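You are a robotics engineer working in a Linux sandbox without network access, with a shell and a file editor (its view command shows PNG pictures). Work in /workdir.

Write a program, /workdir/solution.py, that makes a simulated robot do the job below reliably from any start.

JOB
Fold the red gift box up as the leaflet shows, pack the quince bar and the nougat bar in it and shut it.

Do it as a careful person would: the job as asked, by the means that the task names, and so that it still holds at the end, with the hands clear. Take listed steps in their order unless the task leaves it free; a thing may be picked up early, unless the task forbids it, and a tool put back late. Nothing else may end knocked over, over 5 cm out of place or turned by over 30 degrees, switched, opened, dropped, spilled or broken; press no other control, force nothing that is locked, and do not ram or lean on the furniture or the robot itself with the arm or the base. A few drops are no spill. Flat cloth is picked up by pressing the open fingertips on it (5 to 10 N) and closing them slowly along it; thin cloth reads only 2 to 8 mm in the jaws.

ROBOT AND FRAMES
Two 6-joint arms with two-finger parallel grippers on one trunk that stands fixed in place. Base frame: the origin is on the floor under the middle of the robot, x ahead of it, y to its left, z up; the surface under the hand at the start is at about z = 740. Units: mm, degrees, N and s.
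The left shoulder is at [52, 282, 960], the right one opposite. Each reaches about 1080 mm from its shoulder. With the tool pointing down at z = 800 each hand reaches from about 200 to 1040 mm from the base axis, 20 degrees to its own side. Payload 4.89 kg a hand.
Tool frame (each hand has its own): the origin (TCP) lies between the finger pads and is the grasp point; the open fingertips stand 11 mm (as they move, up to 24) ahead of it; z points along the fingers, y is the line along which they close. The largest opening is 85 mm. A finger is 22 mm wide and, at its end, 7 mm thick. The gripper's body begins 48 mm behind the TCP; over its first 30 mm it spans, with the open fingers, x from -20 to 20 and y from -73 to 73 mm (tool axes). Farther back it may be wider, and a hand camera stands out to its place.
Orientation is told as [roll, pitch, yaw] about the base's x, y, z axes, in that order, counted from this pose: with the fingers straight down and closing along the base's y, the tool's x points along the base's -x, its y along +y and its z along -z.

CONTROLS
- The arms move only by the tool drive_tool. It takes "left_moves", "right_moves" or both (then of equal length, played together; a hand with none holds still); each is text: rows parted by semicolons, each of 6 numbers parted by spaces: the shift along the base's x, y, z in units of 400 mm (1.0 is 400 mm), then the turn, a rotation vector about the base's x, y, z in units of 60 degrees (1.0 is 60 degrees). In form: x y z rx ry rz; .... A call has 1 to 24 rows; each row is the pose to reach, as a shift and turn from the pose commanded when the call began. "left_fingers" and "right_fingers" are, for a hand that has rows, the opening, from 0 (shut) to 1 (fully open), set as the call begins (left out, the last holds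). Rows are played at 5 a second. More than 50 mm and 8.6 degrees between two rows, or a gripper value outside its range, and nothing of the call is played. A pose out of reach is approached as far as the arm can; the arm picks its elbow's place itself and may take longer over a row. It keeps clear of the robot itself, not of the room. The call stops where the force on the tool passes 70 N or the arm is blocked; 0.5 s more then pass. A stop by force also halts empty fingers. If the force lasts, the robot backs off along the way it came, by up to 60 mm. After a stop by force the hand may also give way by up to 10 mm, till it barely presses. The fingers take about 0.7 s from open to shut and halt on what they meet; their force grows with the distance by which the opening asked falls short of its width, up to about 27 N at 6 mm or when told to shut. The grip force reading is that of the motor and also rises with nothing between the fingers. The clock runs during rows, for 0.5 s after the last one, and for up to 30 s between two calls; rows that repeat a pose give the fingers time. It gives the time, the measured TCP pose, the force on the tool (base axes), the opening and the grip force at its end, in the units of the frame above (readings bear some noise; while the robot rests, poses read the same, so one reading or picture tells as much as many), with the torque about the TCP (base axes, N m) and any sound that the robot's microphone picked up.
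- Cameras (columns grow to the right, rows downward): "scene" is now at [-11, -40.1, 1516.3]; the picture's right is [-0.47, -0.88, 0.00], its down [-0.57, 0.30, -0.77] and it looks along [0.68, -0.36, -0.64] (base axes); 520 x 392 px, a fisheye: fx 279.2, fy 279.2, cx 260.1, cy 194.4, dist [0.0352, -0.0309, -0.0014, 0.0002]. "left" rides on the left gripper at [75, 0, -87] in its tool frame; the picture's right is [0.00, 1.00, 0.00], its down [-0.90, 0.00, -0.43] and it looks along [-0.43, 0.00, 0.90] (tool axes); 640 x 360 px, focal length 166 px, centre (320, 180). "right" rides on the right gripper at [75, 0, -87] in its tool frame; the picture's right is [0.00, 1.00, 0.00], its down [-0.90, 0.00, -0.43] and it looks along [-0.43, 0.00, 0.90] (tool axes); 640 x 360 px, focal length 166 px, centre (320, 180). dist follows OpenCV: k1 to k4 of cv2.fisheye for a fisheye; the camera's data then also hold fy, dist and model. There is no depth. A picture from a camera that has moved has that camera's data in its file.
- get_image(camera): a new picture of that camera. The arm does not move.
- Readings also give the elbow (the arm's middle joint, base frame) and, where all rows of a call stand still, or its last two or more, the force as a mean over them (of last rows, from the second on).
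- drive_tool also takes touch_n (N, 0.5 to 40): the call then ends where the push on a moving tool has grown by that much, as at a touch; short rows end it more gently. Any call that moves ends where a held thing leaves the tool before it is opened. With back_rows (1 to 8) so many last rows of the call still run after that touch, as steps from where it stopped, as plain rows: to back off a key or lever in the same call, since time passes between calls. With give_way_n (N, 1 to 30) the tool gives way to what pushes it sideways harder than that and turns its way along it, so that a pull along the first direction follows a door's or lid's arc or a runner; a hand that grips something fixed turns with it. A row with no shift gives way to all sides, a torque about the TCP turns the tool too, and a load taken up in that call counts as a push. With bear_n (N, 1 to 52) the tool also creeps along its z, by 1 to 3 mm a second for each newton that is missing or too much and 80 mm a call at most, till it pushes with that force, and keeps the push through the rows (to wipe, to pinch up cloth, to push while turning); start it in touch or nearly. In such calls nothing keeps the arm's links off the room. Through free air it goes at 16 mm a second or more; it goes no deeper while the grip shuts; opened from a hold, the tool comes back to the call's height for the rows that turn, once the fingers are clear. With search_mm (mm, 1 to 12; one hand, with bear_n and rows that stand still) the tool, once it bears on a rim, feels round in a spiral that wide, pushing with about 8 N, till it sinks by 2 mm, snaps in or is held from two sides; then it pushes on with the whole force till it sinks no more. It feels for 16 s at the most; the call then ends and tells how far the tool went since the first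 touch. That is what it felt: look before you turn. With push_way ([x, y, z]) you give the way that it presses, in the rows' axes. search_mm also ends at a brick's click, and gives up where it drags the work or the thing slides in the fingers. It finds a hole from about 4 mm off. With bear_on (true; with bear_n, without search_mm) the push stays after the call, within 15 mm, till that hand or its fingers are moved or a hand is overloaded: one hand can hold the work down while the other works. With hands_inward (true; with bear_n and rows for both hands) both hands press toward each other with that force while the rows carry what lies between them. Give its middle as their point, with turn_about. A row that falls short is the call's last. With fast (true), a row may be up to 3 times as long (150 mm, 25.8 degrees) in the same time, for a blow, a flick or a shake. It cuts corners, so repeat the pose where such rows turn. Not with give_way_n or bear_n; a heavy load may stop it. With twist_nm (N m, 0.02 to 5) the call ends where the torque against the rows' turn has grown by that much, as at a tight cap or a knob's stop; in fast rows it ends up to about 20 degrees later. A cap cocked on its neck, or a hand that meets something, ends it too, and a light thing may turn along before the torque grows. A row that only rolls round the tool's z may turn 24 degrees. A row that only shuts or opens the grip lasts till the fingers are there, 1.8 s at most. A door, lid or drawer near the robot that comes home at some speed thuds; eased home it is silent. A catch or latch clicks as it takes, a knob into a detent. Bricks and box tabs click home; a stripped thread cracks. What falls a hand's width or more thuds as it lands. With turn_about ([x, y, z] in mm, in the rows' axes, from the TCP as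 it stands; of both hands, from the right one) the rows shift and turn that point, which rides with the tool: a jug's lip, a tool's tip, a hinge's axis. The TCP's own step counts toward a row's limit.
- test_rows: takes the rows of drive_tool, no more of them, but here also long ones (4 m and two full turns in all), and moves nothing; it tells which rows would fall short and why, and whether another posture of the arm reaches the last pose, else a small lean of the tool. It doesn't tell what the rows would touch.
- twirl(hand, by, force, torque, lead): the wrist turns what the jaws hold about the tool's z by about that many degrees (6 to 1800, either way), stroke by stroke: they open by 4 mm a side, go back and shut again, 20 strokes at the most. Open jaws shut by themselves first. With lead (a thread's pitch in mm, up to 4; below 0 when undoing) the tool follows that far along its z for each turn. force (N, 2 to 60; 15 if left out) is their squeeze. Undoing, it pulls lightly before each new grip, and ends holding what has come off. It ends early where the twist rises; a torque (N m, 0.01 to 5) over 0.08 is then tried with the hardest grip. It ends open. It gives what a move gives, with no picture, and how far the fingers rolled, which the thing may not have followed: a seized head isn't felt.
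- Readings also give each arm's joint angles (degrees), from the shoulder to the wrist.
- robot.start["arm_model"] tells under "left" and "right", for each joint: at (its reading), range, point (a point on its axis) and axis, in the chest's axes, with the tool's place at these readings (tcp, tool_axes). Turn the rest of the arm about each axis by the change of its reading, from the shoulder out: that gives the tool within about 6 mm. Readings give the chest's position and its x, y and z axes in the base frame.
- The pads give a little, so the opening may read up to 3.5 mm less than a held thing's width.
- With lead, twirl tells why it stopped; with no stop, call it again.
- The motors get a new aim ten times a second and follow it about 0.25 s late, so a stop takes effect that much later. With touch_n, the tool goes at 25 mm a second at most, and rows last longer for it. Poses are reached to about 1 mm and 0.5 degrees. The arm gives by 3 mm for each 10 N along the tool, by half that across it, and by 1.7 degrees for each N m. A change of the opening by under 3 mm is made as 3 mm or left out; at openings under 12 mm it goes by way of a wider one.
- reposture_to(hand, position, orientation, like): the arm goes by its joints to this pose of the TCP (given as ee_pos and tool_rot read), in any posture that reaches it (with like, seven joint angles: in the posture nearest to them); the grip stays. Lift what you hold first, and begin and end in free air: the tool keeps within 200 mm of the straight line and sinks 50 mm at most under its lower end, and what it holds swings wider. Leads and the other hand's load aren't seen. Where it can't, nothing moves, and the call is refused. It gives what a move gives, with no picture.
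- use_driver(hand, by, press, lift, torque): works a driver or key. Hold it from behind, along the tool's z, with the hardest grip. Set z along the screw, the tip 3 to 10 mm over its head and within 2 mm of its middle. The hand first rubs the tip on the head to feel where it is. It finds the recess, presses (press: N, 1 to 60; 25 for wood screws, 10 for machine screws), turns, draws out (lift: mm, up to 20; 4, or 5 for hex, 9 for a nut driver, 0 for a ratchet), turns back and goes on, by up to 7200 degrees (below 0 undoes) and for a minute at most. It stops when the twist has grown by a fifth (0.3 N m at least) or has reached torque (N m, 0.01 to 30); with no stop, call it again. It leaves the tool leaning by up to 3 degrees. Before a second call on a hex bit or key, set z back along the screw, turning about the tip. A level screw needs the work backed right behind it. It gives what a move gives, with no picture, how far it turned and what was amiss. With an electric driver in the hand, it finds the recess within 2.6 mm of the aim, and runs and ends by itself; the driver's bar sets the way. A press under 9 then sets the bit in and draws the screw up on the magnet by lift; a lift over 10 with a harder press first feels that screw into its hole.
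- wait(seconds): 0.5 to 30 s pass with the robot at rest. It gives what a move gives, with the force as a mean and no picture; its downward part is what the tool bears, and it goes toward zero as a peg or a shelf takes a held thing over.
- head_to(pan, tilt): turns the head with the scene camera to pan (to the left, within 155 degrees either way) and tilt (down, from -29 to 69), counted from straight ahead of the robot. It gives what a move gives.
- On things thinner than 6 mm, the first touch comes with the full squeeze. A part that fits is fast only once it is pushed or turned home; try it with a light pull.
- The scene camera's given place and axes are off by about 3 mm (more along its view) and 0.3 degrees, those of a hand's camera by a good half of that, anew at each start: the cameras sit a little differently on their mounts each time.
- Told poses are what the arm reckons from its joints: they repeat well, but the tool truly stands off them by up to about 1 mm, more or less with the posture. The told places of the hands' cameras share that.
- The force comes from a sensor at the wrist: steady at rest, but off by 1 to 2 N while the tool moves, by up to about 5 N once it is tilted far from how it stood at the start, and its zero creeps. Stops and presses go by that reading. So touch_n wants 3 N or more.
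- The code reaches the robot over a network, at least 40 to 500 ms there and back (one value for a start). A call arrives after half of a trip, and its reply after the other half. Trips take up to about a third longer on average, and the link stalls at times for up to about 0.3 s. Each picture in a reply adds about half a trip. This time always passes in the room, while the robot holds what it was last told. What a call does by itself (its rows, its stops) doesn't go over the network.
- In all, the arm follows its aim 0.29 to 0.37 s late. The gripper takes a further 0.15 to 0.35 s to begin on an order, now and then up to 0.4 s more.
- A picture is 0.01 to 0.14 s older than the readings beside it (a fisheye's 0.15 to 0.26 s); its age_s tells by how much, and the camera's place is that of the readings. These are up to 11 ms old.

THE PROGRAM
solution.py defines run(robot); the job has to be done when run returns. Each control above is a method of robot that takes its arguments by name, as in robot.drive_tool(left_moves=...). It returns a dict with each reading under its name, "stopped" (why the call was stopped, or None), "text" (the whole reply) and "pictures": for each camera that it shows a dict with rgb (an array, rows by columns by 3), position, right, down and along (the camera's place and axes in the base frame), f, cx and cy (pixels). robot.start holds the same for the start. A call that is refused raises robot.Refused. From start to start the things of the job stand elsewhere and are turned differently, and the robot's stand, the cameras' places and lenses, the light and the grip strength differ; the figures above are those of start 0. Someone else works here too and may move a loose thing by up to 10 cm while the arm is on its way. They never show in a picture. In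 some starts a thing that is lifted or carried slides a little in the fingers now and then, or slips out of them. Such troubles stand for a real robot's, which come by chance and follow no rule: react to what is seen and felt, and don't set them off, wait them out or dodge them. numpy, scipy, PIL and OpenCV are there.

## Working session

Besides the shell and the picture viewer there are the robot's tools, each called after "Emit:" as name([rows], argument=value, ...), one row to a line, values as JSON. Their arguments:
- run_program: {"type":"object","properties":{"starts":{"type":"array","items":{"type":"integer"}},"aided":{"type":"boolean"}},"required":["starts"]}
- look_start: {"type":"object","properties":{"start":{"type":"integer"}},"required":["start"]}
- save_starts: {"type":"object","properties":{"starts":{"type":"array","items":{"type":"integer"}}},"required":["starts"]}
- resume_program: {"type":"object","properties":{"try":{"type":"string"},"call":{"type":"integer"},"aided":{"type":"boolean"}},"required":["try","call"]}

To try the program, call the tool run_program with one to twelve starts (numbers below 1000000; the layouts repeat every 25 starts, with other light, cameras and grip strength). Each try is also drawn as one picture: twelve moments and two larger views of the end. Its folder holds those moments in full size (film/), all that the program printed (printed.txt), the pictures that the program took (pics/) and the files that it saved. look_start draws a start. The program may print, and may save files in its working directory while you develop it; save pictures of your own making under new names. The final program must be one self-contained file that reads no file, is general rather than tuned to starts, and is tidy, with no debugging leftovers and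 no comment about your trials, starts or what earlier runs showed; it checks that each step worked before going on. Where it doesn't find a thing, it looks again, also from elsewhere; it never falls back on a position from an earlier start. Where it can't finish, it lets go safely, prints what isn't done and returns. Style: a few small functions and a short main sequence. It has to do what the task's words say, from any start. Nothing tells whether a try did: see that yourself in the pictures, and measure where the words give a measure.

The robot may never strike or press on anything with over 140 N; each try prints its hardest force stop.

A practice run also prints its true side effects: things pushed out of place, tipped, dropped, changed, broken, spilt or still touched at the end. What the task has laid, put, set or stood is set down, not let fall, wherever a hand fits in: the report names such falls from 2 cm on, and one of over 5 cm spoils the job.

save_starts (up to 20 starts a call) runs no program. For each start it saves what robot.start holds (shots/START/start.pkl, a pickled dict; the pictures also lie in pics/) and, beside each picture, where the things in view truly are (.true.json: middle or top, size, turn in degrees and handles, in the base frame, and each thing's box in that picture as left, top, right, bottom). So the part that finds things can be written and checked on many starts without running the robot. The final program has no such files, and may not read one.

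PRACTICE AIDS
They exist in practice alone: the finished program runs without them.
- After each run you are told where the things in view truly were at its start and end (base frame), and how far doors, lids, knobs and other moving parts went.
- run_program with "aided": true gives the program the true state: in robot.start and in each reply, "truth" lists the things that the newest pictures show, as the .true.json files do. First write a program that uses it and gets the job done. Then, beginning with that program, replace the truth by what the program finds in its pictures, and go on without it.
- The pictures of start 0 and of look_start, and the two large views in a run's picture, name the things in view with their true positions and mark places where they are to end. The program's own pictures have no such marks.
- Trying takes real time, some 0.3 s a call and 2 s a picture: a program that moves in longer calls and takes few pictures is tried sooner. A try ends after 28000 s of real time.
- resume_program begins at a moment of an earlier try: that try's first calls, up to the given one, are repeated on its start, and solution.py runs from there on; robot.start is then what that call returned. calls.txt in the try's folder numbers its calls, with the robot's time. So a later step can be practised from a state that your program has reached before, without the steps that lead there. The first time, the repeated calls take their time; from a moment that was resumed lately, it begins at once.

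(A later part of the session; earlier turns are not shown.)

View /workdir/v/all_scene.png

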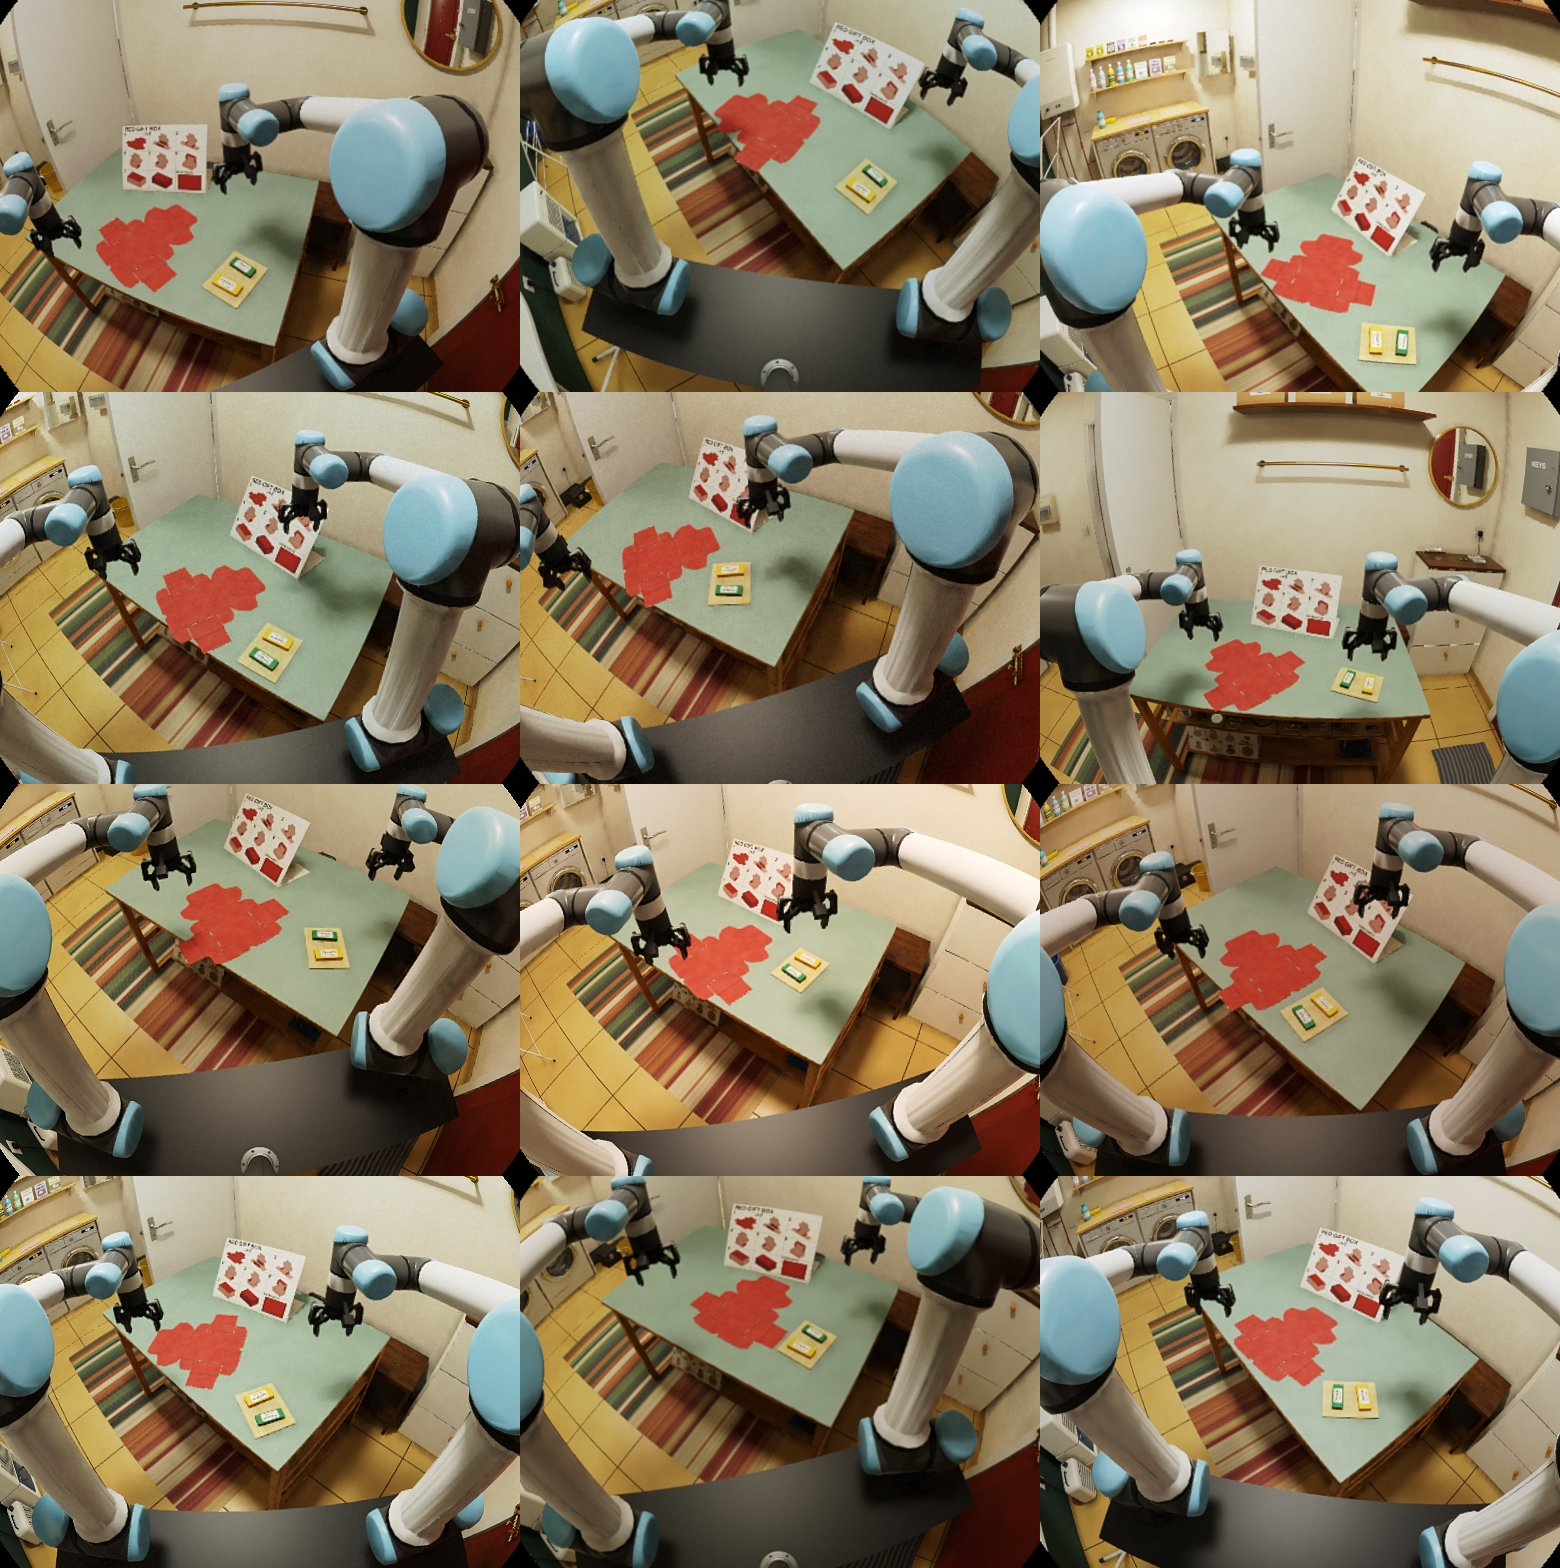

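View /workdir/v/a.png

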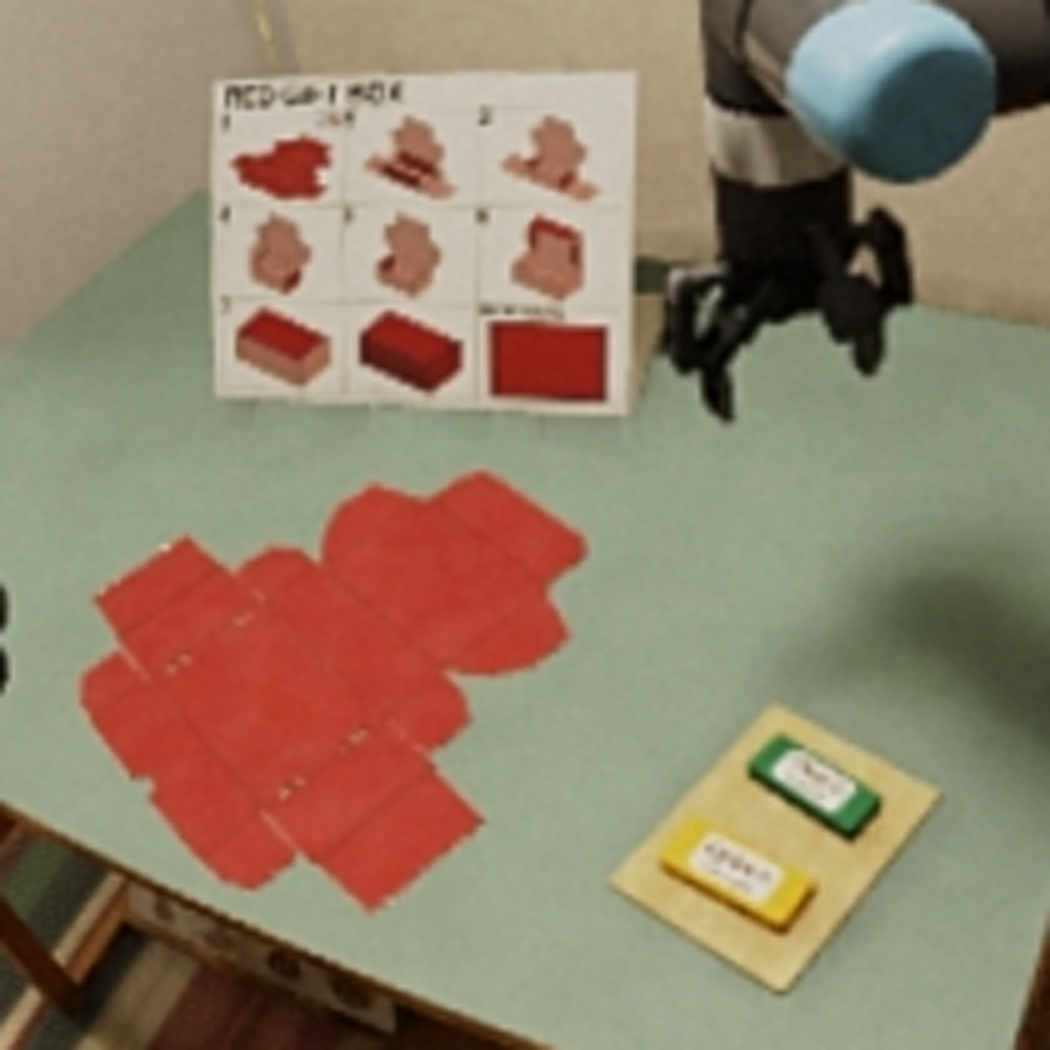

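```bash
cd /workdir; cat > tr.py <<'E'
import json,glob,numpy as np,pickle,sys
def things(i):
    d={}
    for f in sorted(glob.glob(f'shots/{i}/pics/*.true.json')):
        for t in json.load(open(f))['things']: d[t['name']]=t
    return d
if __name__=='__main__':
  for i in range(int(sys.argv[1]),int(sys.argv[2])):
    d=things(i)
    b=d['red gift box']
    print(i,b['centre'],b['size'],b['yaw'],[ (n,d[n]['centre'],d[n]['size'],d[n]['yaw']) for n in d if 'red gift' not in n])
    if len(sys.argv)>3:
      a=np.radians(b['yaw']);R=np.array([[np.cos(a),np.sin(a),0],[-np.sin(a),np.cos(a),0],[0,0,1]])
      for n,t in d.items():
        if 'pivot' in t:
            L=lambda p:np.round(R@(np.array(p)-b['centre']))
            print('   ',n,'c',L(t['centre']),'piv',L(t['pivot']),'h',[L(h) for h in t.get('handles',[])],t['shut_open'],np.round(R@t['axis'],1))
E
python3 tr.py 0 12; python3 tr.py 0 12 v
```

```text
0 [759.0, 97.0, 741.0] [181.0, 112.0, 2.0] -157.0 [('quince bar', [460.0, -170.0, 757.0], [95.0, 40.0, 18.0], -148.0), ('nougat bar', [501.0, -243.0, 756.0], [90.0, 36.0, 17.0], -155.0), ('sweets board', [480.0, -206.0, 744.0], [140.0, 180.0, 8.0], -151.0)]
1 [731.0, 124.0, 741.0] [181.0, 112.0, 2.0] -25.0 [('quince bar', [484.0, -177.0, 757.0], [95.0, 40.0, 18.0], -124.0), ('nougat bar', [551.0, -228.0, 756.0], [90.0, 36.0, 17.0], -131.0)]
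2 [707.0, 56.0, 741.0] [181.0, 112.0, 2.0] -102.0 [('quince bar', [464.0, -151.0, 757.0], [95.0, 40.0, 18.0], 179.0), ('nougat bar', [458.0, -235.0, 756.0], [90.0, 36.0, 17.0], 172.0), ('sweets board', [461.0, -193.0, 744.0], [140.0, 180.0, 8.0], 176.0)]
3 [691.0, 93.0, 741.0] [181.0, 112.0, 2.0] -160.0 [('quince bar', [472.0, -175.0, 757.0], [95.0, 40.0, 18.0], 49.0), ('nougat bar', [412.0, -116.0, 756.0], [90.0, 36.0, 17.0], 42.0), ('gift box leaflet', [973.0, -290.0, 873.0], [420.0, 193.0, 265.0], -147.0), ('sweets board', [442.0, -146.0, 744.0], [140.0, 180.0, 8.0], 46.0)]
4 [801.0, 239.0, 741.0] [181.0, 112.0, 2.0] -172.0 [('quince bar', [627.0, -59.0, 757.0], [95.0, 40.0, 18.0], 77.0), ('nougat bar', [546.0, -36.0, 756.0], [90.0, 36.0, 17.0], 70.0), ('sweets board', [587.0, -48.0, 744.0], [140.0, 180.0, 8.0], 74.0)]
5 [775.0, 216.0, 741.0] [181.0, 112.0, 2.0] -46.0 [('quince bar', [749.0, -221.0, 757.0], [95.0, 40.0, 18.0], -17.0), ('nougat bar', [778.0, -142.0, 756.0], [90.0, 36.0, 17.0], -24.0), ('sweets board', [763.0, -181.0, 744.0], [140.0, 180.0, 8.0], -20.0)]
6 [681.0, -30.0, 741.0] [181.0, 112.0, 2.0] -64.0 [('quince bar', [499.0, -326.0, 757.0], [95.0, 40.0, 18.0], -95.0), ('nougat bar', [582.0, -338.0, 756.0], [90.0, 36.0, 17.0], -102.0), ('sweets board', [540.0, -332.0, 744.0], [140.0, 180.0, 8.0], -98.0)]
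7 [769.0, 100.0, 741.0] [181.0, 112.0, 2.0] -149.0 [('quince bar', [694.0, -275.0, 757.0], [95.0, 40.0, 18.0], 41.0), ('nougat bar', [642.0, -209.0, 756.0], [90.0, 36.0, 17.0], 34.0), ('sweets board', [668.0, -242.0, 744.0], [140.0, 180.0, 8.0], 38.0)]
8 [692.0, 79.0, 741.0] [181.0, 112.0, 2.0] -53.0 [('quince bar', [536.0, -91.0, 757.0], [95.0, 40.0, 18.0], 37.0), ('nougat bar', [489.0, -21.0, 756.0], [90.0, 36.0, 17.0], 30.0), ('sweets board', [512.0, -56.0, 744.0], [140.0, 180.0, 8.0], 34.0)]
9 [820.0, 145.0, 741.0] [181.0, 112.0, 2.0] -12.0 [('quince bar', [545.0, -23.0, 757.0], [95.0, 40.0, 18.0], 114.0), ('nougat bar', [467.0, -53.0, 756.0], [90.0, 36.0, 17.0], 107.0), ('sweets board', [506.0, -38.0, 744.0], [140.0, 180.0, 8.0], 111.0)]
10 [775.0, -39.0, 741.0] [181.0, 112.0, 2.0] -139.0 [('quince bar', [548.0, -236.0, 757.0], [95.0, 40.0, 18.0], -137.0), ('nougat bar', [602.0, -301.0, 756.0], [90.0, 36.0, 17.0], -144.0), ('sweets board', [575.0, -268.0, 744.0], [140.0, 180.0, 8.0], -140.0)]
11 [703.0, 223.0, 741.0] [181.0, 112.0, 2.0] -128.0 [('quince bar', [506.0, -113.0, 757.0], [95.0, 40.0, 18.0], 9.0), ('nougat bar', [497.0, -29.0, 756.0], [90.0, 36.0, 17.0], 2.0), ('sweets board', [502.0, -71.0, 744.0], [140.0, 180.0, 8.0], 6.0)]
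0 [759.0, 97.0, 741.0] [181.0, 112.0, 2.0] -157.0 [('quince bar', [460.0, -170.0, 757.0], [95.0, 40.0, 18.0], -148.0), ('nougat bar', [501.0, -243.0, 756.0], [90.0, 36.0, 17.0], -155.0), ('sweets board', [480.0, -206.0, 744.0], [140.0, 180.0, 8.0], -151.0)]
    red gift box right front ear c [113. -84.   0.] piv [ 88. -86.   0.] h [array([132., -80.,   0.])] [90.0, 0.0] [ 0. -1.  0.]
    red gift box front wall c [  0. -86.   0.] piv [ -0. -56.   0.] h [] [90.0, 0.0] [-1. -0.  0.]
    red gift box right outer wall c [121.  -0.   0.] piv [90. -0.  0.] h [] [90.0, 0.0] [ 0. -1.  0.]
    red gift box right wall top c [152.   1.   0.] piv [150.   0.   0.] h [] [90.0, 0.0] [ 0. -1.  0.]
    red gift box right inner wall c [185.   1.   0.] piv [155.   0.   0.] h [array([207.,   1.,   0.])] [90.0, 0.0] [ 0. -1.  0.]
    red gift box left front ear c [-113.  -85.    0.] piv [-88. -87.   0.] h [array([-132.,  -82.,    0.])] [90.0, 0.0] [-0.  1.  0.]
    red gift box right lid wing c [104. 172.   0.] piv [ 81. 170.   0.] h [array([125., 184.,   0.])] [90.0, 0.0] [ 0. -1.  0.]
    red gift box left outer wall c [-121.   -1.    0.] piv [-91.  -0.   0.] h [] [90.0, 0.0] [-0.  1.  0.]
    red gift box right back ear c [112.  85.   0.] piv [88. 87.  0.] h [array([131.,  81.,   0.])] [90.0, 0.0] [ 0. -1.  0.]
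    red gift box back wall c [-0. 86.  0.] piv [-0. 56.  0.] h [] [90.0, 0.0] [1. 0. 0.]
    red gift box left wall top c [-154.   -1.    0.] piv [-151.   -1.    0.] h [] [90.0, 0.0] [-0.  1.  0.]
1 [731.0, 124.0, 741.0] [181.0, 112.0, 2.0] -25.0 [('quince bar', [484.0, -177.0, 757.0], [95.0, 40.0, 18.0], -124.0), ('nougat bar', [551.0, -228.0, 756.0], [90.0, 36.0, 17.0], -131.0)]
    red gift box left back ear c [-113.   84.    0.] piv [-89.  87.   0.] h [array([-132.,   81.,    0.])] [90.0, 0.0] [-0.  1.  0.]
    red gift box left lid wing c [-106.  172.    0.] piv [-83. 170.   0.] h [array([-127.,  184.,    0.])] [90.0, 0.0] [-0.  1.  0.]
    red gift box left outer wall c [-121.   -0.    0.] piv [-90.  -0.   0.] h [] [90.0, 0.0] [-0.  1.  0.]
    red gift box left wall top c [-153.    0.    0.] piv [-151.    0.    0.] h [] [90.0, 0.0] [-0.  1.  0.]
    red gift box left inner wall c [-185.   -0.    0.] piv [-156.    0.    0.] h [array([-207.,   -1.,    0.])] [90.0, 0.0] [-0.  1.  0.]
    red gift box back wall c [-0. 86.  0.] piv [ 0. 56.  0.] h [] [90.0, 0.0] [1. 0. 0.]
    red gift box lid c [ -0. 171.   0.] piv [  0. 116.   0.] h [] [90.0, 0.0] [1. 0. 0.]
    red gift box left front ear c [-113.  -85.    0.] piv [-88. -86.   0.] h [array([-132.,  -80.,    0.])] [90.0, 0.0] [-0.  1.  0.]
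    red gift box tuck flap c [ -1. 252.   0.] piv [ -1. 226.   0.] h [array([ -1., 272.,   0.])] [90.0, 0.0] [1. 0. 0.]
    red gift box front wall c [  0. -86.   0.] piv [  1. -56.   0.] h [] [90.0, 0.0] [-1. -0.  0.]
    red gift box right lid wing c [105. 173.   0.] piv [ 83. 171.   0.] h [array([126., 184.,   0.])] [90.0, 0.0] [ 0. -1.  0.]
    red gift box right back ear c [113.  85.   0.] piv [88. 88.  0.] h [array([132.,  81.,   0.])] [90.0, 0.0] [ 0. -1.  0.]
2 [707.0, 56.0, 741.0] [181.0, 112.0, 2.0] -102.0 [('quince bar', [464.0, -151.0, 757.0], [95.0, 40.0, 18.0], 179.0), ('nougat bar', [458.0, -235.0, 756.0], [90.0, 36.0, 17.0], 172.0), ('sweets board', [461.0, -193.0, 744.0], [140.0, 180.0, 8.0], 176.0)]
    red gift box left front ear c [-113.  -83.    0.] piv [-89. -85.   0.] h [array([-132.,  -79.,    0.])] [90.0, 0.0] [0. 1. 0.]
    red gift box left wall top c [-154.    1.    0.] piv [-151.    2.    0.] h [] [90.0, 0.0] [0. 1. 0.]
    red gift box left inner wall c [-185.    1.    0.] piv [-156.    2.    0.] h [array([-207.,    2.,    0.])] [90.0, 0.0] [0. 1. 0.]
    red gift box left outer wall c [-121.    2.    0.] piv [-90.   1.   0.] h [] [90.0, 0.0] [0. 1. 0.]
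    red gift box front wall c [ -0. -85.   0.] piv [ -1. -55.   0.] h [] [90.0, 0.0] [-1.  0.  0.]
    red gift box left back ear c [-112.   86.    0.] piv [-88.  88.   0.] h [array([-132.,   82.,    0.])] [90.0, 0.0] [0. 1. 0.]
    red gift box right front ear c [112. -85.   0.] piv [ 88. -87.   0.] h [array([132., -81.,   0.])] [90.0, 0.0] [-0. -1.  0.]
    red gift box right inner wall c [185.  -1.   0.] piv [156.  -1.   0.] h [array([207.,  -1.,   0.])] [90.0, 0.0] [-0. -1.  0.]
    red gift box back wall c [ 1. 87.  0.] piv [ 0. 56.  0.] h [] [90.0, 0.0] [ 1. -0.  0.]
    red gift box right wall top c [154.  -1.   0.] piv [150.  -1.   0.] h [] [90.0, 0.0] [-0. -1.  0.]
    red gift box right outer wall c [121.  -1.   0.] piv [91. -0.  0.] h [] [90.0, 0.0] [-0. -1.  0.]
3 [691.0, 93.0, 741.0] [181.0, 112.0, 2.0] -160.0 [('quince bar', [472.0, -175.0, 757.0], [95.0, 40.0, 18.0], 49.0), ('nougat bar', [412.0, -116.0, 756.0], [90.0, 36.0, 17.0], 42.0), ('gift box leaflet', [973.0, -290.0, 873.0], [420.0, 193.0, 265.0], -147.0), ('sweets board', [442.0, -146.0, 744.0], [140.0, 180.0, 8.0], 46.0)]
    red gift box right front ear c [113. -84.   0.] piv [ 89. -87.   0.] h [array([133., -80.,   0.])] [90.0, 0.0] [ 0. -1.  0.]
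    red gift box front wall c [ -0. -86.   0.] piv [ -0. -56.   0.] h [] [90.0, 0.0] [-1. -0.  0.]
    red gift box right lid wing c [103. 173.   0.] piv [ 81. 171.   0.] h [array([125., 185.,   0.])] [90.0, 0.0] [ 0. -1.  0.]
    red gift box tuck flap c [ -3. 252.   0.] piv [ -2. 225.   0.] h [array([ -2., 271.,   0.])] [90.0, 0.0] [1. 0. 0.]
    red gift box right outer wall c [121.   1.   0.] piv [90.  0.  0.] h [] [90.0, 0.0] [ 0. -1.  0.]
    red gift box left front ear c [-113.  -85.    0.] piv [-88. -87.   0.] h [array([-132.,  -82.,    0.])] [90.0, 0.0] [-0.  1.  0.]
    red gift box right wall top c [153.   1.   0.] piv [150.   1.   0.] h [] [90.0, 0.0] [ 0. -1.  0.]
    red gift box lid c [ -2. 171.   0.] piv [ -2. 116.   0.] h [] [90.0, 0.0] [1. 0. 0.]
    red gift box right inner wall c [184.   1.   0.] piv [155.   1.   0.] h [array([207.,   1.,   0.])] [90.0, 0.0] [ 0. -1.  0.]
    red gift box right back ear c [112.  85.   0.] piv [87. 87.  0.] h [array([132.,  81.,   0.])] [90.0, 0.0] [ 0. -1.  0.]
4 [801.0, 239.0, 741.0] [181.0, 112.0, 2.0] -172.0 [('quince bar', [627.0, -59.0, 757.0], [95.0, 40.0, 18.0], 77.0), ('nougat bar', [546.0, -36.0, 756.0], [90.0, 36.0, 17.0], 70.0), ('sweets board', [587.0, -48.0, 744.0], [140.0, 180.0, 8.0], 74.0)]
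    red gift box right front ear c [113. -85.   0.] piv [ 88. -87.   0.] h [array([132., -81.,   0.])] [90.0, 0.0] [-0. -1.  0.]
    red gift box right inner wall c [186.  -1.   0.] piv [156.  -1.   0.] h [array([207.,  -1.,   0.])] [90.0, 0.0] [-0. -1.  0.]
    red gift box right wall top c [153.  -0.   0.] piv [151.  -1.   0.] h [] [90.0, 0.0] [-0. -1.  0.]
    red gift box right outer wall c [121.  -1.   0.] piv [91. -1.  0.] h [] [90.0, 0.0] [-0. -1.  0.]
    red gift box right lid wing c [107. 172.   0.] piv [ 84. 170.   0.] h [array([128., 183.,   0.])] [90.0, 0.0] [-0. -1.  0.]
    red gift box tuck flap c [  2. 253.   0.] piv [  1. 226.   0.] h [array([  2., 272.,   0.])] [90.0, 0.0] [ 1. -0.  0.]
    red gift box front wall c [  0. -86.   0.] piv [  0. -56.   0.] h [] [90.0, 0.0] [-1.  0.  0.]
    red gift box right back ear c [114.  84.   0.] piv [89. 86.  0.] h [array([133.,  80.,   0.])] [90.0, 0.0] [-0. -1.  0.]
    red gift box lid c [  2. 171.   0.] piv [  1. 116.   0.] h [] [90.0, 0.0] [ 1. -0.  0.]
5 [775.0, 216.0, 741.0] [181.0, 112.0, 2.0] -46.0 [('quince bar', [749.0, -221.0, 757.0], [95.0, 40.0, 18.0], -17.0), ('nougat bar', [778.0, -142.0, 756.0], [90.0, 36.0, 17.0], -24.0), ('sweets board', [763.0, -181.0, 744.0], [140.0, 180.0, 8.0], -20.0)]
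    red gift box left wall top c [-153.    0.    0.] piv [-151.    0.    0.] h [] [90.0, 0.0] [-0.  1.  0.]
    red gift box left back ear c [-113.   84.    0.] piv [-89.  87.   0.] h [array([-132.,   80.,    0.])] [90.0, 0.0] [-0.  1.  0.]
    red gift box left inner wall c [-185.    0.    0.] piv [-156.    0.    0.] h [array([-207.,   -0.,    0.])] [90.0, 0.0] [-0.  1.  0.]
    red gift box left outer wall c [-121.    0.    0.] piv [-91.   1.   0.] h [] [90.0, 0.0] [-0.  1.  0.]
    red gift box left lid wing c [-106.  173.    0.] piv [-83. 170.   0.] h [array([-127.,  184.,    0.])] [90.0, 0.0] [-0.  1.  0.]
    red gift box left front ear c [-113.  -84.    0.] piv [-88. -86.   0.] h [array([-132.,  -81.,    0.])] [90.0, 0.0] [-0.  1.  0.]
    red gift box back wall c [-0. 86.  0.] piv [ 0. 57.  0.] h [] [90.0, 0.0] [1. 0. 0.]
    red gift box lid c [ -0. 171.   0.] piv [  0. 117.   0.] h [] [90.0, 0.0] [1. 0. 0.]
    red gift box front wall c [  0. -85.   0.] piv [  0. -56.   0.] h [] [90.0, 0.0] [-1. -0.  0.]
    red gift box tuck flap c [ -0. 253.   0.] piv [ -0. 226.   0.] h [array([  0., 272.,   0.])] [90.0, 0.0] [1. 0. 0.]
    red gift box right back ear c [113.  85.   0.] piv [88. 87.  0.] h [array([132.,  81.,   0.])] [90.0, 0.0] [ 0. -1.  0.]
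6 [681.0, -30.0, 741.0] [181.0, 112.0, 2.0] -64.0 [('quince bar', [499.0, -326.0, 757.0], [95.0, 40.0, 18.0], -95.0), ('nougat bar', [582.0, -338.0, 756.0], [90.0, 36.0, 17.0], -102.0), ('sweets board', [540.0, -332.0, 744.0], [140.0, 180.0, 8.0], -98.0)]
    red gift box left inner wall c [-185.   -1.    0.] piv [-156.   -1.    0.] h [array([-207.,   -0.,    0.])] [90.0, 0.0] [-0.  1.  0.]
    red gift box left wall top c [-154.   -1.    0.] piv [-151.    0.    0.] h [] [90.0, 0.0] [-0.  1.  0.]
    red gift box left outer wall c [-121.    0.    0.] piv [-91.  -0.   0.] h [] [90.0, 0.0] [-0.  1.  0.]
    red gift box left back ear c [-114.   84.    0.] piv [-89.  87.   0.] h [array([-132.,   80.,    0.])] [90.0, 0.0] [-0.  1.  0.]
    red gift box left front ear c [-114.  -85.    0.] piv [-89. -87.   0.] h [array([-133.,  -81.,    0.])] [90.0, 0.0] [-0.  1.  0.]
    red gift box left lid wing c [-105.  172.    0.] piv [-83. 170.   0.] h [array([-127.,  183.,    0.])] [90.0, 0.0] [-0.  1.  0.]
    red gift box back wall c [-0. 86.  0.] piv [-1. 56.  0.] h [] [90.0, 0.0] [1. 0. 0.]
    red gift box front wall c [  0. -86.   0.] piv [  0. -57.   0.] h [] [90.0, 0.0] [-1. -0.  0.]
    red gift box lid c [ -0. 170.   0.] piv [ -0. 116.   0.] h [] [90.0, 0.0] [1. 0. 0.]
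    red gift box tuck flap c [ -0. 253.   0.] piv [ -0. 225.   0.] h [array([  0., 271.,   0.])] [90.0, 0.0] [1. 0. 0.]
    red gift box right back ear c [112.  84.   0.] piv [88. 86.  0.] h [array([132.,  80.,   0.])] [90.0, 0.0] [ 0. -1.  0.]
7 [769.0, 100.0, 741.0] [181.0, 112.0, 2.0] -149.0 [('quince bar', [694.0, -275.0, 757.0], [95.0, 40.0, 18.0], 41.0), ('nougat bar', [642.0, -209.0, 756.0], [90.0, 36.0, 17.0], 34.0), ('sweets board', [668.0, -242.0, 744.0], [140.0, 180.0, 8.0], 38.0)]
    red gift box right front ear c [114. -85.   0.] piv [ 89. -87.   0.] h [array([132., -81.,   0.])] [90.0, 0.0] [ 0. -1.  0.]
    red gift box right wall top c [153.   0.   0.] piv [151.   0.   0.] h [] [90.0, 0.0] [ 0. -1.  0.]
    red gift box right inner wall c [186.   0.   0.] piv [155.   0.   0.] h [array([207.,   1.,   0.])] [90.0, 0.0] [ 0. -1.  0.]
    red gift box right outer wall c [121.  -0.   0.] piv [91.  0.  0.] h [] [90.0, 0.0] [ 0. -1.  0.]
    red gift box front wall c [  0. -87.   0.] piv [  0. -56.   0.] h [] [90.0, 0.0] [-1. -0.  0.]
    red gift box right back ear c [112.  84.   0.] piv [88. 86.  0.] h [array([132.,  80.,   0.])] [90.0, 0.0] [ 0. -1.  0.]
    red gift box left front ear c [-113.  -85.    0.] piv [-88. -87.   0.] h [array([-132.,  -82.,    0.])] [90.0, 0.0] [-0.  1.  0.]
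    red gift box back wall c [-0. 85.  0.] piv [-0. 56.  0.] h [] [90.0, 0.0] [1. 0. 0.]
    red gift box right lid wing c [105. 173.   0.] piv [ 82. 170.   0.] h [array([125., 184.,   0.])] [90.0, 0.0] [ 0. -1.  0.]
    red gift box left outer wall c [-121.   -1.    0.] piv [-91.  -0.   0.] h [] [90.0, 0.0] [-0.  1.  0.]
8 [692.0, 79.0, 741.0] [181.0, 112.0, 2.0] -53.0 [('quince bar', [536.0, -91.0, 757.0], [95.0, 40.0, 18.0], 37.0), ('nougat bar', [489.0, -21.0, 756.0], [90.0, 36.0, 17.0], 30.0), ('sweets board', [512.0, -56.0, 744.0], [140.0, 180.0, 8.0], 34.0)]
    red gift box left inner wall c [-185.    2.    0.] piv [-155.    2.    0.] h [array([-207.,    2.,    0.])] [90.0, 0.0] [0. 1. 0.]
    red gift box left wall top c [-153.    1.    0.] piv [-151.    1.    0.] h [] [90.0, 0.0] [0. 1. 0.]
    red gift box left outer wall c [-121.    1.    0.] piv [-91.   1.   0.] h [] [90.0, 0.0] [0. 1. 0.]
    red gift box left back ear c [-113.   86.    0.] piv [-88.  88.   0.] h [array([-132.,   82.,    0.])] [90.0, 0.0] [0. 1. 0.]
    red gift box left front ear c [-114.  -83.    0.] piv [-89. -85.   0.] h [array([-133.,  -79.,    0.])] [90.0, 0.0] [0. 1. 0.]
    red gift box left lid wing c [-104.  174.    0.] piv [-81. 171.   0.] h [array([-126.,  185.,    0.])] [90.0, 0.0] [0. 1. 0.]
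    red gift box back wall c [ 1. 87.  0.] piv [-0. 56.  0.] h [] [90.0, 0.0] [ 1. -0.  0.]
    red gift box right front ear c [113. -85.   0.] piv [ 88. -86.   0.] h [array([132., -81.,   0.])] [90.0, 0.0] [-0. -1.  0.]
    red gift box front wall c [ -0. -85.   0.] piv [ -0. -55.   0.] h [] [90.0, 0.0] [-1.  0.  0.]
    red gift box lid c [  2. 172.   0.] piv [  0. 116.   0.] h [] [90.0, 0.0] [ 1. -0.  0.]
    red gift box right inner wall c [185.  -0.   0.] piv [155.  -0.   0.] h [array([207.,  -1.,   0.])] [90.0, 0.0] [-0. -1.  0.]
9 [820.0, 145.0, 741.0] [181.0, 112.0, 2.0] -12.0 [('quince bar', [545.0, -23.0, 757.0], [95.0, 40.0, 18.0], 114.0), ('nougat bar', [467.0, -53.0, 756.0], [90.0, 36.0, 17.0], 107.0), ('sweets board', [506.0, -38.0, 744.0], [140.0, 180.0, 8.0], 111.0)]
    red gift box left back ear c [-113.   84.    0.] piv [-88.  87.   0.] h [array([-132.,   81.,    0.])] [90.0, 0.0] [0. 1. 0.]
    red gift box left lid wing c [-104.  173.    0.] piv [-82. 171.   0.] h [array([-126.,  184.,    0.])] [90.0, 0.0] [0. 1. 0.]
    red gift box left inner wall c [-185.    1.    0.] piv [-156.    1.    0.] h [array([-207.,    0.,    0.])] [90.0, 0.0] [0. 1. 0.]
    red gift box left wall top c [-153.    0.    0.] piv [-150.    1.    0.] h [] [90.0, 0.0] [0. 1. 0.]
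    red gift box left outer wall c [-121.    1.    0.] piv [-90.   0.   0.] h [] [90.0, 0.0] [0. 1. 0.]
    red gift box lid c [  0. 171.   0.] piv [  1. 117.   0.] h [] [90.0, 0.0] [ 1. -0.  0.]
    red gift box back wall c [-0. 87.  0.] piv [ 0. 56.  0.] h [] [90.0, 0.0] [ 1. -0.  0.]
    red gift box left front ear c [-113.  -84.    0.] piv [-88. -86.   0.] h [array([-132.,  -80.,    0.])] [90.0, 0.0] [0. 1. 0.]
    red gift box tuck flap c [  0. 253.   0.] piv [  0. 226.   0.] h [array([  0., 272.,   0.])] [90.0, 0.0] [ 1. -0.  0.]
    red gift box front wall c [ -0. -85.   0.] piv [  0. -55.   0.] h [] [90.0, 0.0] [-1.  0.  0.]
    red gift box right lid wing c [105. 173.   0.] piv [ 82. 170.   0.] h [array([126., 184.,   0.])] [90.0, 0.0] [-0. -1.  0.]
10 [775.0, -39.0, 741.0] [181.0, 112.0, 2.0] -139.0 [('quince bar', [548.0, -236.0, 757.0], [95.0, 40.0, 18.0], -137.0), ('nougat bar', [602.0, -301.0, 756.0], [90.0, 36.0, 17.0], -144.0), ('sweets board', [575.0, -268.0, 744.0], [140.0, 180.0, 8.0], -140.0)]
    red gift box front wall c [  0. -86.   0.] piv [ -0. -57.   0.] h [] [90.0, 0.0] [-1. -0.  0.]
    red gift box right lid wing c [104. 172.   0.] piv [ 82. 170.   0.] h [array([126., 183.,   0.])] [90.0, 0.0] [ 0. -1.  0.]
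    red gift box left front ear c [-112.  -85.    0.] piv [-88. -88.   0.] h [array([-132.,  -82.,    0.])] [90.0, 0.0] [-0.  1.  0.]
    red gift box right back ear c [113.  84.   0.] piv [88. 86.  0.] h [array([132.,  80.,   0.])] [90.0, 0.0] [ 0. -1.  0.]
    red gift box right front ear c [113. -85.   0.] piv [ 88. -87.   0.] h [array([133., -81.,   0.])] [90.0, 0.0] [ 0. -1.  0.]
    red gift box right inner wall c [185.  -1.   0.] piv [156.  -0.   0.] h [array([207.,   0.,   0.])] [90.0, 0.0] [ 0. -1.  0.]
    red gift box right wall top c [153.  -1.   0.] piv [151.  -0.   0.] h [] [90.0, 0.0] [ 0. -1.  0.]
    red gift box left outer wall c [-121.   -1.    0.] piv [-91.  -1.   0.] h [] [90.0, 0.0] [-0.  1.  0.]
    red gift box right outer wall c [121.  -1.   0.] piv [91. -1.  0.] h [] [90.0, 0.0] [ 0. -1.  0.]
    red gift box left wall top c [-153.   -1.    0.] piv [-151.   -1.    0.] h [] [90.0, 0.0] [-0.  1.  0.]
    red gift box left inner wall c [-185.   -1.    0.] piv [-156.   -1.    0.] h [array([-208.,   -1.,    0.])] [90.0, 0.0] [-0.  1.  0.]
11 [703.0, 223.0, 741.0] [181.0, 112.0, 2.0] -128.0 [('quince bar', [506.0, -113.0, 757.0], [95.0, 40.0, 18.0], 9.0), ('nougat bar', [497.0, -29.0, 756.0], [90.0, 36.0, 17.0], 2.0), ('sweets board', [502.0, -71.0, 744.0], [140.0, 180.0, 8.0], 6.0)]
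    red gift box front wall c [ -1. -85.   0.] piv [  0. -56.   0.] h [] [90.0, 0.0] [-1.  0.  0.]
    red gift box left front ear c [-114.  -84.    0.] piv [-89. -86.   0.] h [array([-132.,  -79.,    0.])] [90.0, 0.0] [0. 1. 0.]
    red gift box right front ear c [113. -84.   0.] piv [ 88. -87.   0.] h [array([132., -81.,   0.])] [90.0, 0.0] [-0. -1.  0.]
    red gift box left outer wall c [-120.    1.    0.] piv [-90.   0.   0.] h [] [90.0, 0.0] [0. 1. 0.]
    red gift box left wall top c [-153.    1.    0.] piv [-151.    1.    0.] h [] [90.0, 0.0] [0. 1. 0.]
    red gift box right outer wall c [121.  -1.   0.] piv [91.  0.  0.] h [] [90.0, 0.0] [-0. -1.  0.]
    red gift box left inner wall c [-185.    1.    0.] piv [-155.    2.    0.] h [array([-207.,    2.,    0.])] [90.0, 0.0] [0. 1. 0.]
    red gift box right wall top c [154.  -0.   0.] piv [152.  -1.   0.] h [] [90.0, 0.0] [-0. -1.  0.]
    red gift box back wall c [ 1. 87.  0.] piv [ 0. 56.  0.] h [] [90.0, 0.0] [ 1. -0.  0.]
    red gift box right inner wall c [186.  -1.   0.] piv [156.  -1.   0.] h [array([207.,  -1.,   0.])] [90.0, 0.0] [-0. -1.  0.]
    red gift box left back ear c [-112.   85.    0.] piv [-88.  88.   0.] h [array([-131.,   82.,    0.])] [90.0, 0.0] [0. 1. 0.]
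```

Emit:
save_starts(starts=[12,13,14,15,16,17,18,19,20,21,22,23,24])

```text
shots/12: start.pkl, pics/000_scene.true.json, pics/000_right.true.json, pics/000_left.true.json
shots/13: start.pkl, pics/000_scene.true.json, pics/000_right.true.json, pics/000_left.true.json
shots/14: start.pkl, pics/000_scene.true.json, pics/000_right.true.json, pics/000_left.true.json
shots/15: start.pkl, pics/000_scene.true.json, pics/000_right.true.json, pics/000_left.true.json
shots/16: start.pkl, pics/000_scene.true.json, pics/000_right.true.json, pics/000_left.true.json
shots/17: start.pkl, pics/000_scene.true.json, pics/000_right.true.json, pics/000_left.true.json
shots/18: start.pkl, pics/000_scene.true.json, pics/000_right.true.json, pics/000_left.true.json
shots/19: start.pkl, pics/000_scene.true.json, pics/000_right.true.json, pics/000_left.true.json
shots/20: start.pkl, pics/000_scene.true.json, pics/000_right.true.json, pics/000_left.true.json
shots/21: start.pkl, pics/000_scene.true.json, pics/000_right.true.json, pics/000_left.true.json
shots/22: start.pkl, pics/000_scene.true.json, pics/000_right.true.json, pics/000_left.true.json
shots/23: start.pkl, pics/000_scene.true.json, pics/000_right.true.json, pics/000_left.true.json
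shots/24: start.pkl, pics/000_scene.true.json, pics/000_right.true.json, pics/000_left.true.json
```

```bash
cd /workdir; python3 tr.py 12 25; python3 -c "
import cv2,numpy as np,pickle
ims=[cv2.imread(f'shots/{i}/pics/000_scene.png') for i in range(12,24)]
cv2.imwrite(f'v/all_scene.png',np.vstack([np.hstack(ims[i:i+3]) for i in range(0,12,3)]))
for i in range(25):
    s=pickle.load(open(f'shots/{i}/start.pkl','rb'))
    print(i,s['left_ee_pos'],s['left_tool_rot'],s['right_ee_pos'],s['right_tool_rot'],s['chest position'],s['head pan, tilt'],s['pictures']['left']['f'],s['pictures']['right']['f'])
"
```

```text
12 [773.0, 22.0, 741.0] [181.0, 112.0, 2.0] -134.0 [('quince bar', [522.0, -166.0, 757.0], [95.0, 40.0, 18.0], -153.0), ('nougat bar', [557.0, -243.0, 756.0], [90.0, 36.0, 17.0], -160.0), ('sweets board', [540.0, -205.0, 744.0], [140.0, 180.0, 8.0], -156.0)]
13 [764.0, 14.0, 741.0] [181.0, 112.0, 2.0] -177.0 [('quince bar', [430.0, -203.0, 757.0], [95.0, 40.0, 18.0], -65.0), ('nougat bar', [508.0, -171.0, 756.0], [90.0, 36.0, 17.0], -72.0), ('sweets board', [469.0, -187.0, 744.0], [140.0, 180.0, 8.0], -68.0)]
14 [780.0, 149.0, 741.0] [181.0, 112.0, 2.0] 63.0 [('quince bar', [588.0, -152.0, 757.0], [95.0, 40.0, 18.0], 147.0), ('nougat bar', [540.0, -221.0, 756.0], [90.0, 36.0, 17.0], 140.0), ('sweets board', [564.0, -187.0, 744.0], [140.0, 180.0, 8.0], 144.0)]
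15 [726.0, 197.0, 741.0] [181.0, 112.0, 2.0] -105.0 [('quince bar', [381.0, -170.0, 757.0], [95.0, 40.0, 18.0], -64.0), ('nougat bar', [458.0, -137.0, 756.0], [90.0, 36.0, 17.0], -71.0), ('gift box leaflet', [982.0, -239.0, 873.0], [420.0, 193.0, 265.0], -152.0), ('sweets board', [420.0, -153.0, 744.0], [140.0, 180.0, 8.0], -67.0)]
16 [664.0, 102.0, 741.0] [181.0, 112.0, 2.0] -21.0 [('quince bar', [422.0, -160.0, 757.0], [95.0, 40.0, 18.0], -39.0), ('nougat bar', [478.0, -97.0, 756.0], [90.0, 36.0, 17.0], -46.0)]
17 [747.0, 171.0, 741.0] [181.0, 112.0, 2.0] -156.0 [('quince bar', [420.0, -60.0, 757.0], [95.0, 40.0, 18.0], -80.0), ('nougat bar', [503.0, -49.0, 756.0], [90.0, 36.0, 17.0], -87.0), ('sweets board', [462.0, -54.0, 744.0], [140.0, 180.0, 8.0], -83.0)]
18 [803.0, 122.0, 741.0] [181.0, 112.0, 2.0] -137.0 [('quince bar', [624.0, -208.0, 757.0], [95.0, 40.0, 18.0], 7.0), ('nougat bar', [618.0, -125.0, 756.0], [90.0, 36.0, 17.0], 0.0), ('sweets board', [621.0, -167.0, 744.0], [140.0, 180.0, 8.0], 4.0)]
19 [722.0, 109.0, 741.0] [181.0, 112.0, 2.0] 150.0 [('quince bar', [466.0, -120.0, 757.0], [95.0, 40.0, 18.0], 126.0), ('nougat bar', [396.0, -165.0, 756.0], [90.0, 36.0, 17.0], 119.0), ('sweets board', [431.0, -143.0, 744.0], [140.0, 180.0, 8.0], 123.0)]
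20 [724.0, 121.0, 741.0] [181.0, 112.0, 2.0] -117.0 [('quince bar', [501.0, -83.0, 757.0], [95.0, 40.0, 18.0], 121.0), ('nougat bar', [427.0, -122.0, 756.0], [90.0, 36.0, 17.0], 114.0), ('sweets board', [464.0, -102.0, 744.0], [140.0, 180.0, 8.0], 118.0)]
21 [698.0, 91.0, 741.0] [181.0, 112.0, 2.0] -123.0 [('quince bar', [487.0, -228.0, 757.0], [95.0, 40.0, 18.0], -34.0), ('nougat bar', [538.0, -161.0, 756.0], [90.0, 36.0, 17.0], -41.0), ('sweets board', [512.0, -195.0, 744.0], [140.0, 180.0, 8.0], -37.0)]
22 [790.0, 65.0, 741.0] [181.0, 112.0, 2.0] -139.0 [('quince bar', [448.0, -116.0, 757.0], [95.0, 40.0, 18.0], -90.0), ('nougat bar', [532.0, -120.0, 756.0], [90.0, 36.0, 17.0], -97.0), ('sweets board', [490.0, -118.0, 744.0], [140.0, 180.0, 8.0], -93.0)]
23 [743.0, 113.0, 741.0] [181.0, 112.0, 2.0] -158.0 [('quince bar', [492.0, -221.0, 757.0], [95.0, 40.0, 18.0], -13.0), ('nougat bar', [515.0, -141.0, 756.0], [90.0, 36.0, 17.0], -20.0), ('sweets board', [504.0, -181.0, 744.0], [140.0, 180.0, 8.0], -16.0)]
24 [778.0, 44.0, 741.0] [181.0, 112.0, 2.0] -23.0 [('quince bar', [587.0, -235.0, 757.0], [95.0, 40.0, 18.0], -21.0), ('nougat bar', [621.0, -158.0, 756.0], [90.0, 36.0, 17.0], -28.0), ('sweets board', [604.0, -196.0, 744.0], [140.0, 180.0, 8.0], -24.0)]
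0 [599.7, 252.5, 991.3] [0.0, 0.0, 0.0] [596.6, -288.3, 1014.8] [0.0, 0.0, 0.0] [-0.0, 0.2, 959.9] [-28.1, 40.0] 166.0 166.0
1 [654.6, 278.6, 997.6] [0.0, 0.0, 0.0] [667.7, -361.0, 1031.3] [0.0, -0.1, 0.0] [-0.0, -0.1, 960.0] [8.6, 58.0] 166.0 166.0
2 [599.1, 238.9, 984.1] [0.0, 0.0, 0.0] [532.2, -315.2, 1026.0] [0.0, -0.1, -0.1] [0.0, -0.1, 959.8] [8.6, 30.7] 166.0 166.0
3 [568.1, 250.5, 1041.8] [0.0, 0.0, 0.0] [666.8, -283.4, 1037.6] [0.0, -0.1, 0.0] [0.1, 0.1, 960.0] [-11.4, 45.2] 166.0 166.0
4 [510.3, 365.8, 1022.7] [0.0, -0.1, 0.0] [580.9, -179.3, 987.1] [0.1, -0.2, 0.0] [0.1, -0.0, 960.1] [-18.3, 52.9] 166.0 166.0
5 [704.0, 365.1, 990.6] [0.0, 0.0, 0.0] [597.9, -152.8, 1028.9] [0.0, -0.1, 0.0] [-0.1, -0.2, 960.1] [3.6, 26.3] 166.0 166.0
6 [627.3, 134.8, 1016.4] [0.0, -0.1, 0.0] [578.8, -487.3, 1019.5] [0.0, 0.0, 0.0] [0.3, 0.0, 960.0] [-8.9, 57.5] 166.0 166.0
7 [536.9, 161.9, 1015.5] [0.0, -0.1, 0.0] [524.1, -199.2, 1062.6] [0.0, 0.0, 0.0] [0.0, -0.0, 959.9] [-12.2, 48.6] 166.0 166.0
8 [540.5, 305.2, 993.6] [0.0, 0.0, 0.0] [603.7, -223.3, 1073.9] [0.0, 0.0, -0.1] [0.1, 0.1, 959.8] [-1.2, 48.4] 166.0 166.0
9 [633.1, 321.8, 1003.3] [0.0, 0.0, 0.0] [572.3, -231.0, 1011.1] [-0.1, -0.1, 0.0] [0.1, -0.0, 959.9] [-2.7, 47.9] 166.0 166.0
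10 [631.9, 157.8, 1080.7] [0.1, -0.1, 0.0] [662.2, -456.8, 1010.4] [0.0, 0.0, 0.0] [0.0, -0.1, 959.9] [-13.8, 55.1] 166.0 166.0
11 [562.5, 360.5, 1005.4] [0.0, 0.0, 0.0] [536.9, -161.3, 1077.6] [0.0, 0.0, 0.0] [0.1, 0.2, 960.0] [9.2, 50.5] 166.0 166.0
12 [585.6, 207.8, 1032.2] [0.0, -0.1, 0.0] [569.5, -334.8, 1007.6] [0.0, 0.0, 0.0] [-0.2, 0.0, 959.9] [-14.7, 51.2] 166.0 166.0
13 [692.3, 205.7, 973.9] [-0.1, 0.0, 0.0] [599.6, -349.6, 1050.9] [0.0, 0.0, 0.0] [-0.1, -0.0, 960.0] [6.8, 44.8] 166.0 166.0
14 [582.6, 319.1, 1051.4] [0.0, 0.0, 0.0] [637.9, -270.9, 1002.1] [0.0, 0.0, 0.0] [-0.1, 0.1, 960.0] [9.6, 32.6] 166.0 166.0
15 [687.3, 332.0, 1041.0] [0.0, 0.0, 0.0] [676.2, -288.6, 974.1] [0.0, 0.0, 0.0] [-0.1, -0.2, 959.9] [-9.8, 61.6] 166.0 166.0
16 [597.3, 202.9, 1030.2] [0.0, -0.1, 0.0] [660.5, -321.0, 998.6] [0.0, 0.0, 0.0] [0.0, 0.1, 960.0] [21.9, 54.6] 166.0 166.0
17 [567.0, 303.7, 1066.8] [0.0, 0.0, 0.0] [536.4, -163.3, 1063.9] [0.0, 0.0, 0.0] [-0.1, 0.0, 960.0] [-0.7, 58.4] 166.0 166.0
18 [708.2, 323.9, 1010.3] [0.0, 0.1, 0.0] [602.1, -221.2, 1046.9] [0.0, 0.0, 0.0] [0.1, 0.1, 960.2] [-15.1, 47.7] 166.0 166.0
19 [642.9, 213.6, 1046.2] [0.0, 0.0, 0.0] [541.7, -271.9, 994.6] [-0.1, -0.1, -0.1] [0.1, 0.1, 959.9] [16.9, 54.2] 166.0 166.0
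20 [691.3, 411.2, 1032.4] [0.0, 0.1, 0.0] [654.2, -184.2, 990.8] [0.0, 0.0, 0.0] [0.1, 0.1, 959.9] [-18.0, 35.3] 166.0 166.0
21 [568.3, 221.1, 1035.9] [0.0, 0.0, 0.1] [711.8, -263.0, 998.9] [0.0, 0.0, 0.0] [-0.1, -0.0, 960.1] [3.0, 50.9] 166.0 166.0
22 [620.2, 234.8, 1009.1] [0.0, 0.0, 0.1] [663.6, -288.8, 977.5] [0.0, 0.0, 0.0] [0.0, 0.1, 959.9] [-2.0, 47.6] 166.0 166.0
23 [528.3, 188.2, 1012.0] [0.0, 0.1, 0.1] [602.2, -233.4, 985.3] [0.0, 0.0, 0.0] [0.0, -0.1, 960.0] [-2.9, 49.9] 166.0 166.0
24 [542.4, 140.6, 1018.9] [0.0, 0.0, 0.0] [603.9, -341.7, 1039.6] [0.0, 0.0, 0.0] [-0.1, 0.1, 959.9] [22.2, 57.5] 166.0 166.0
```

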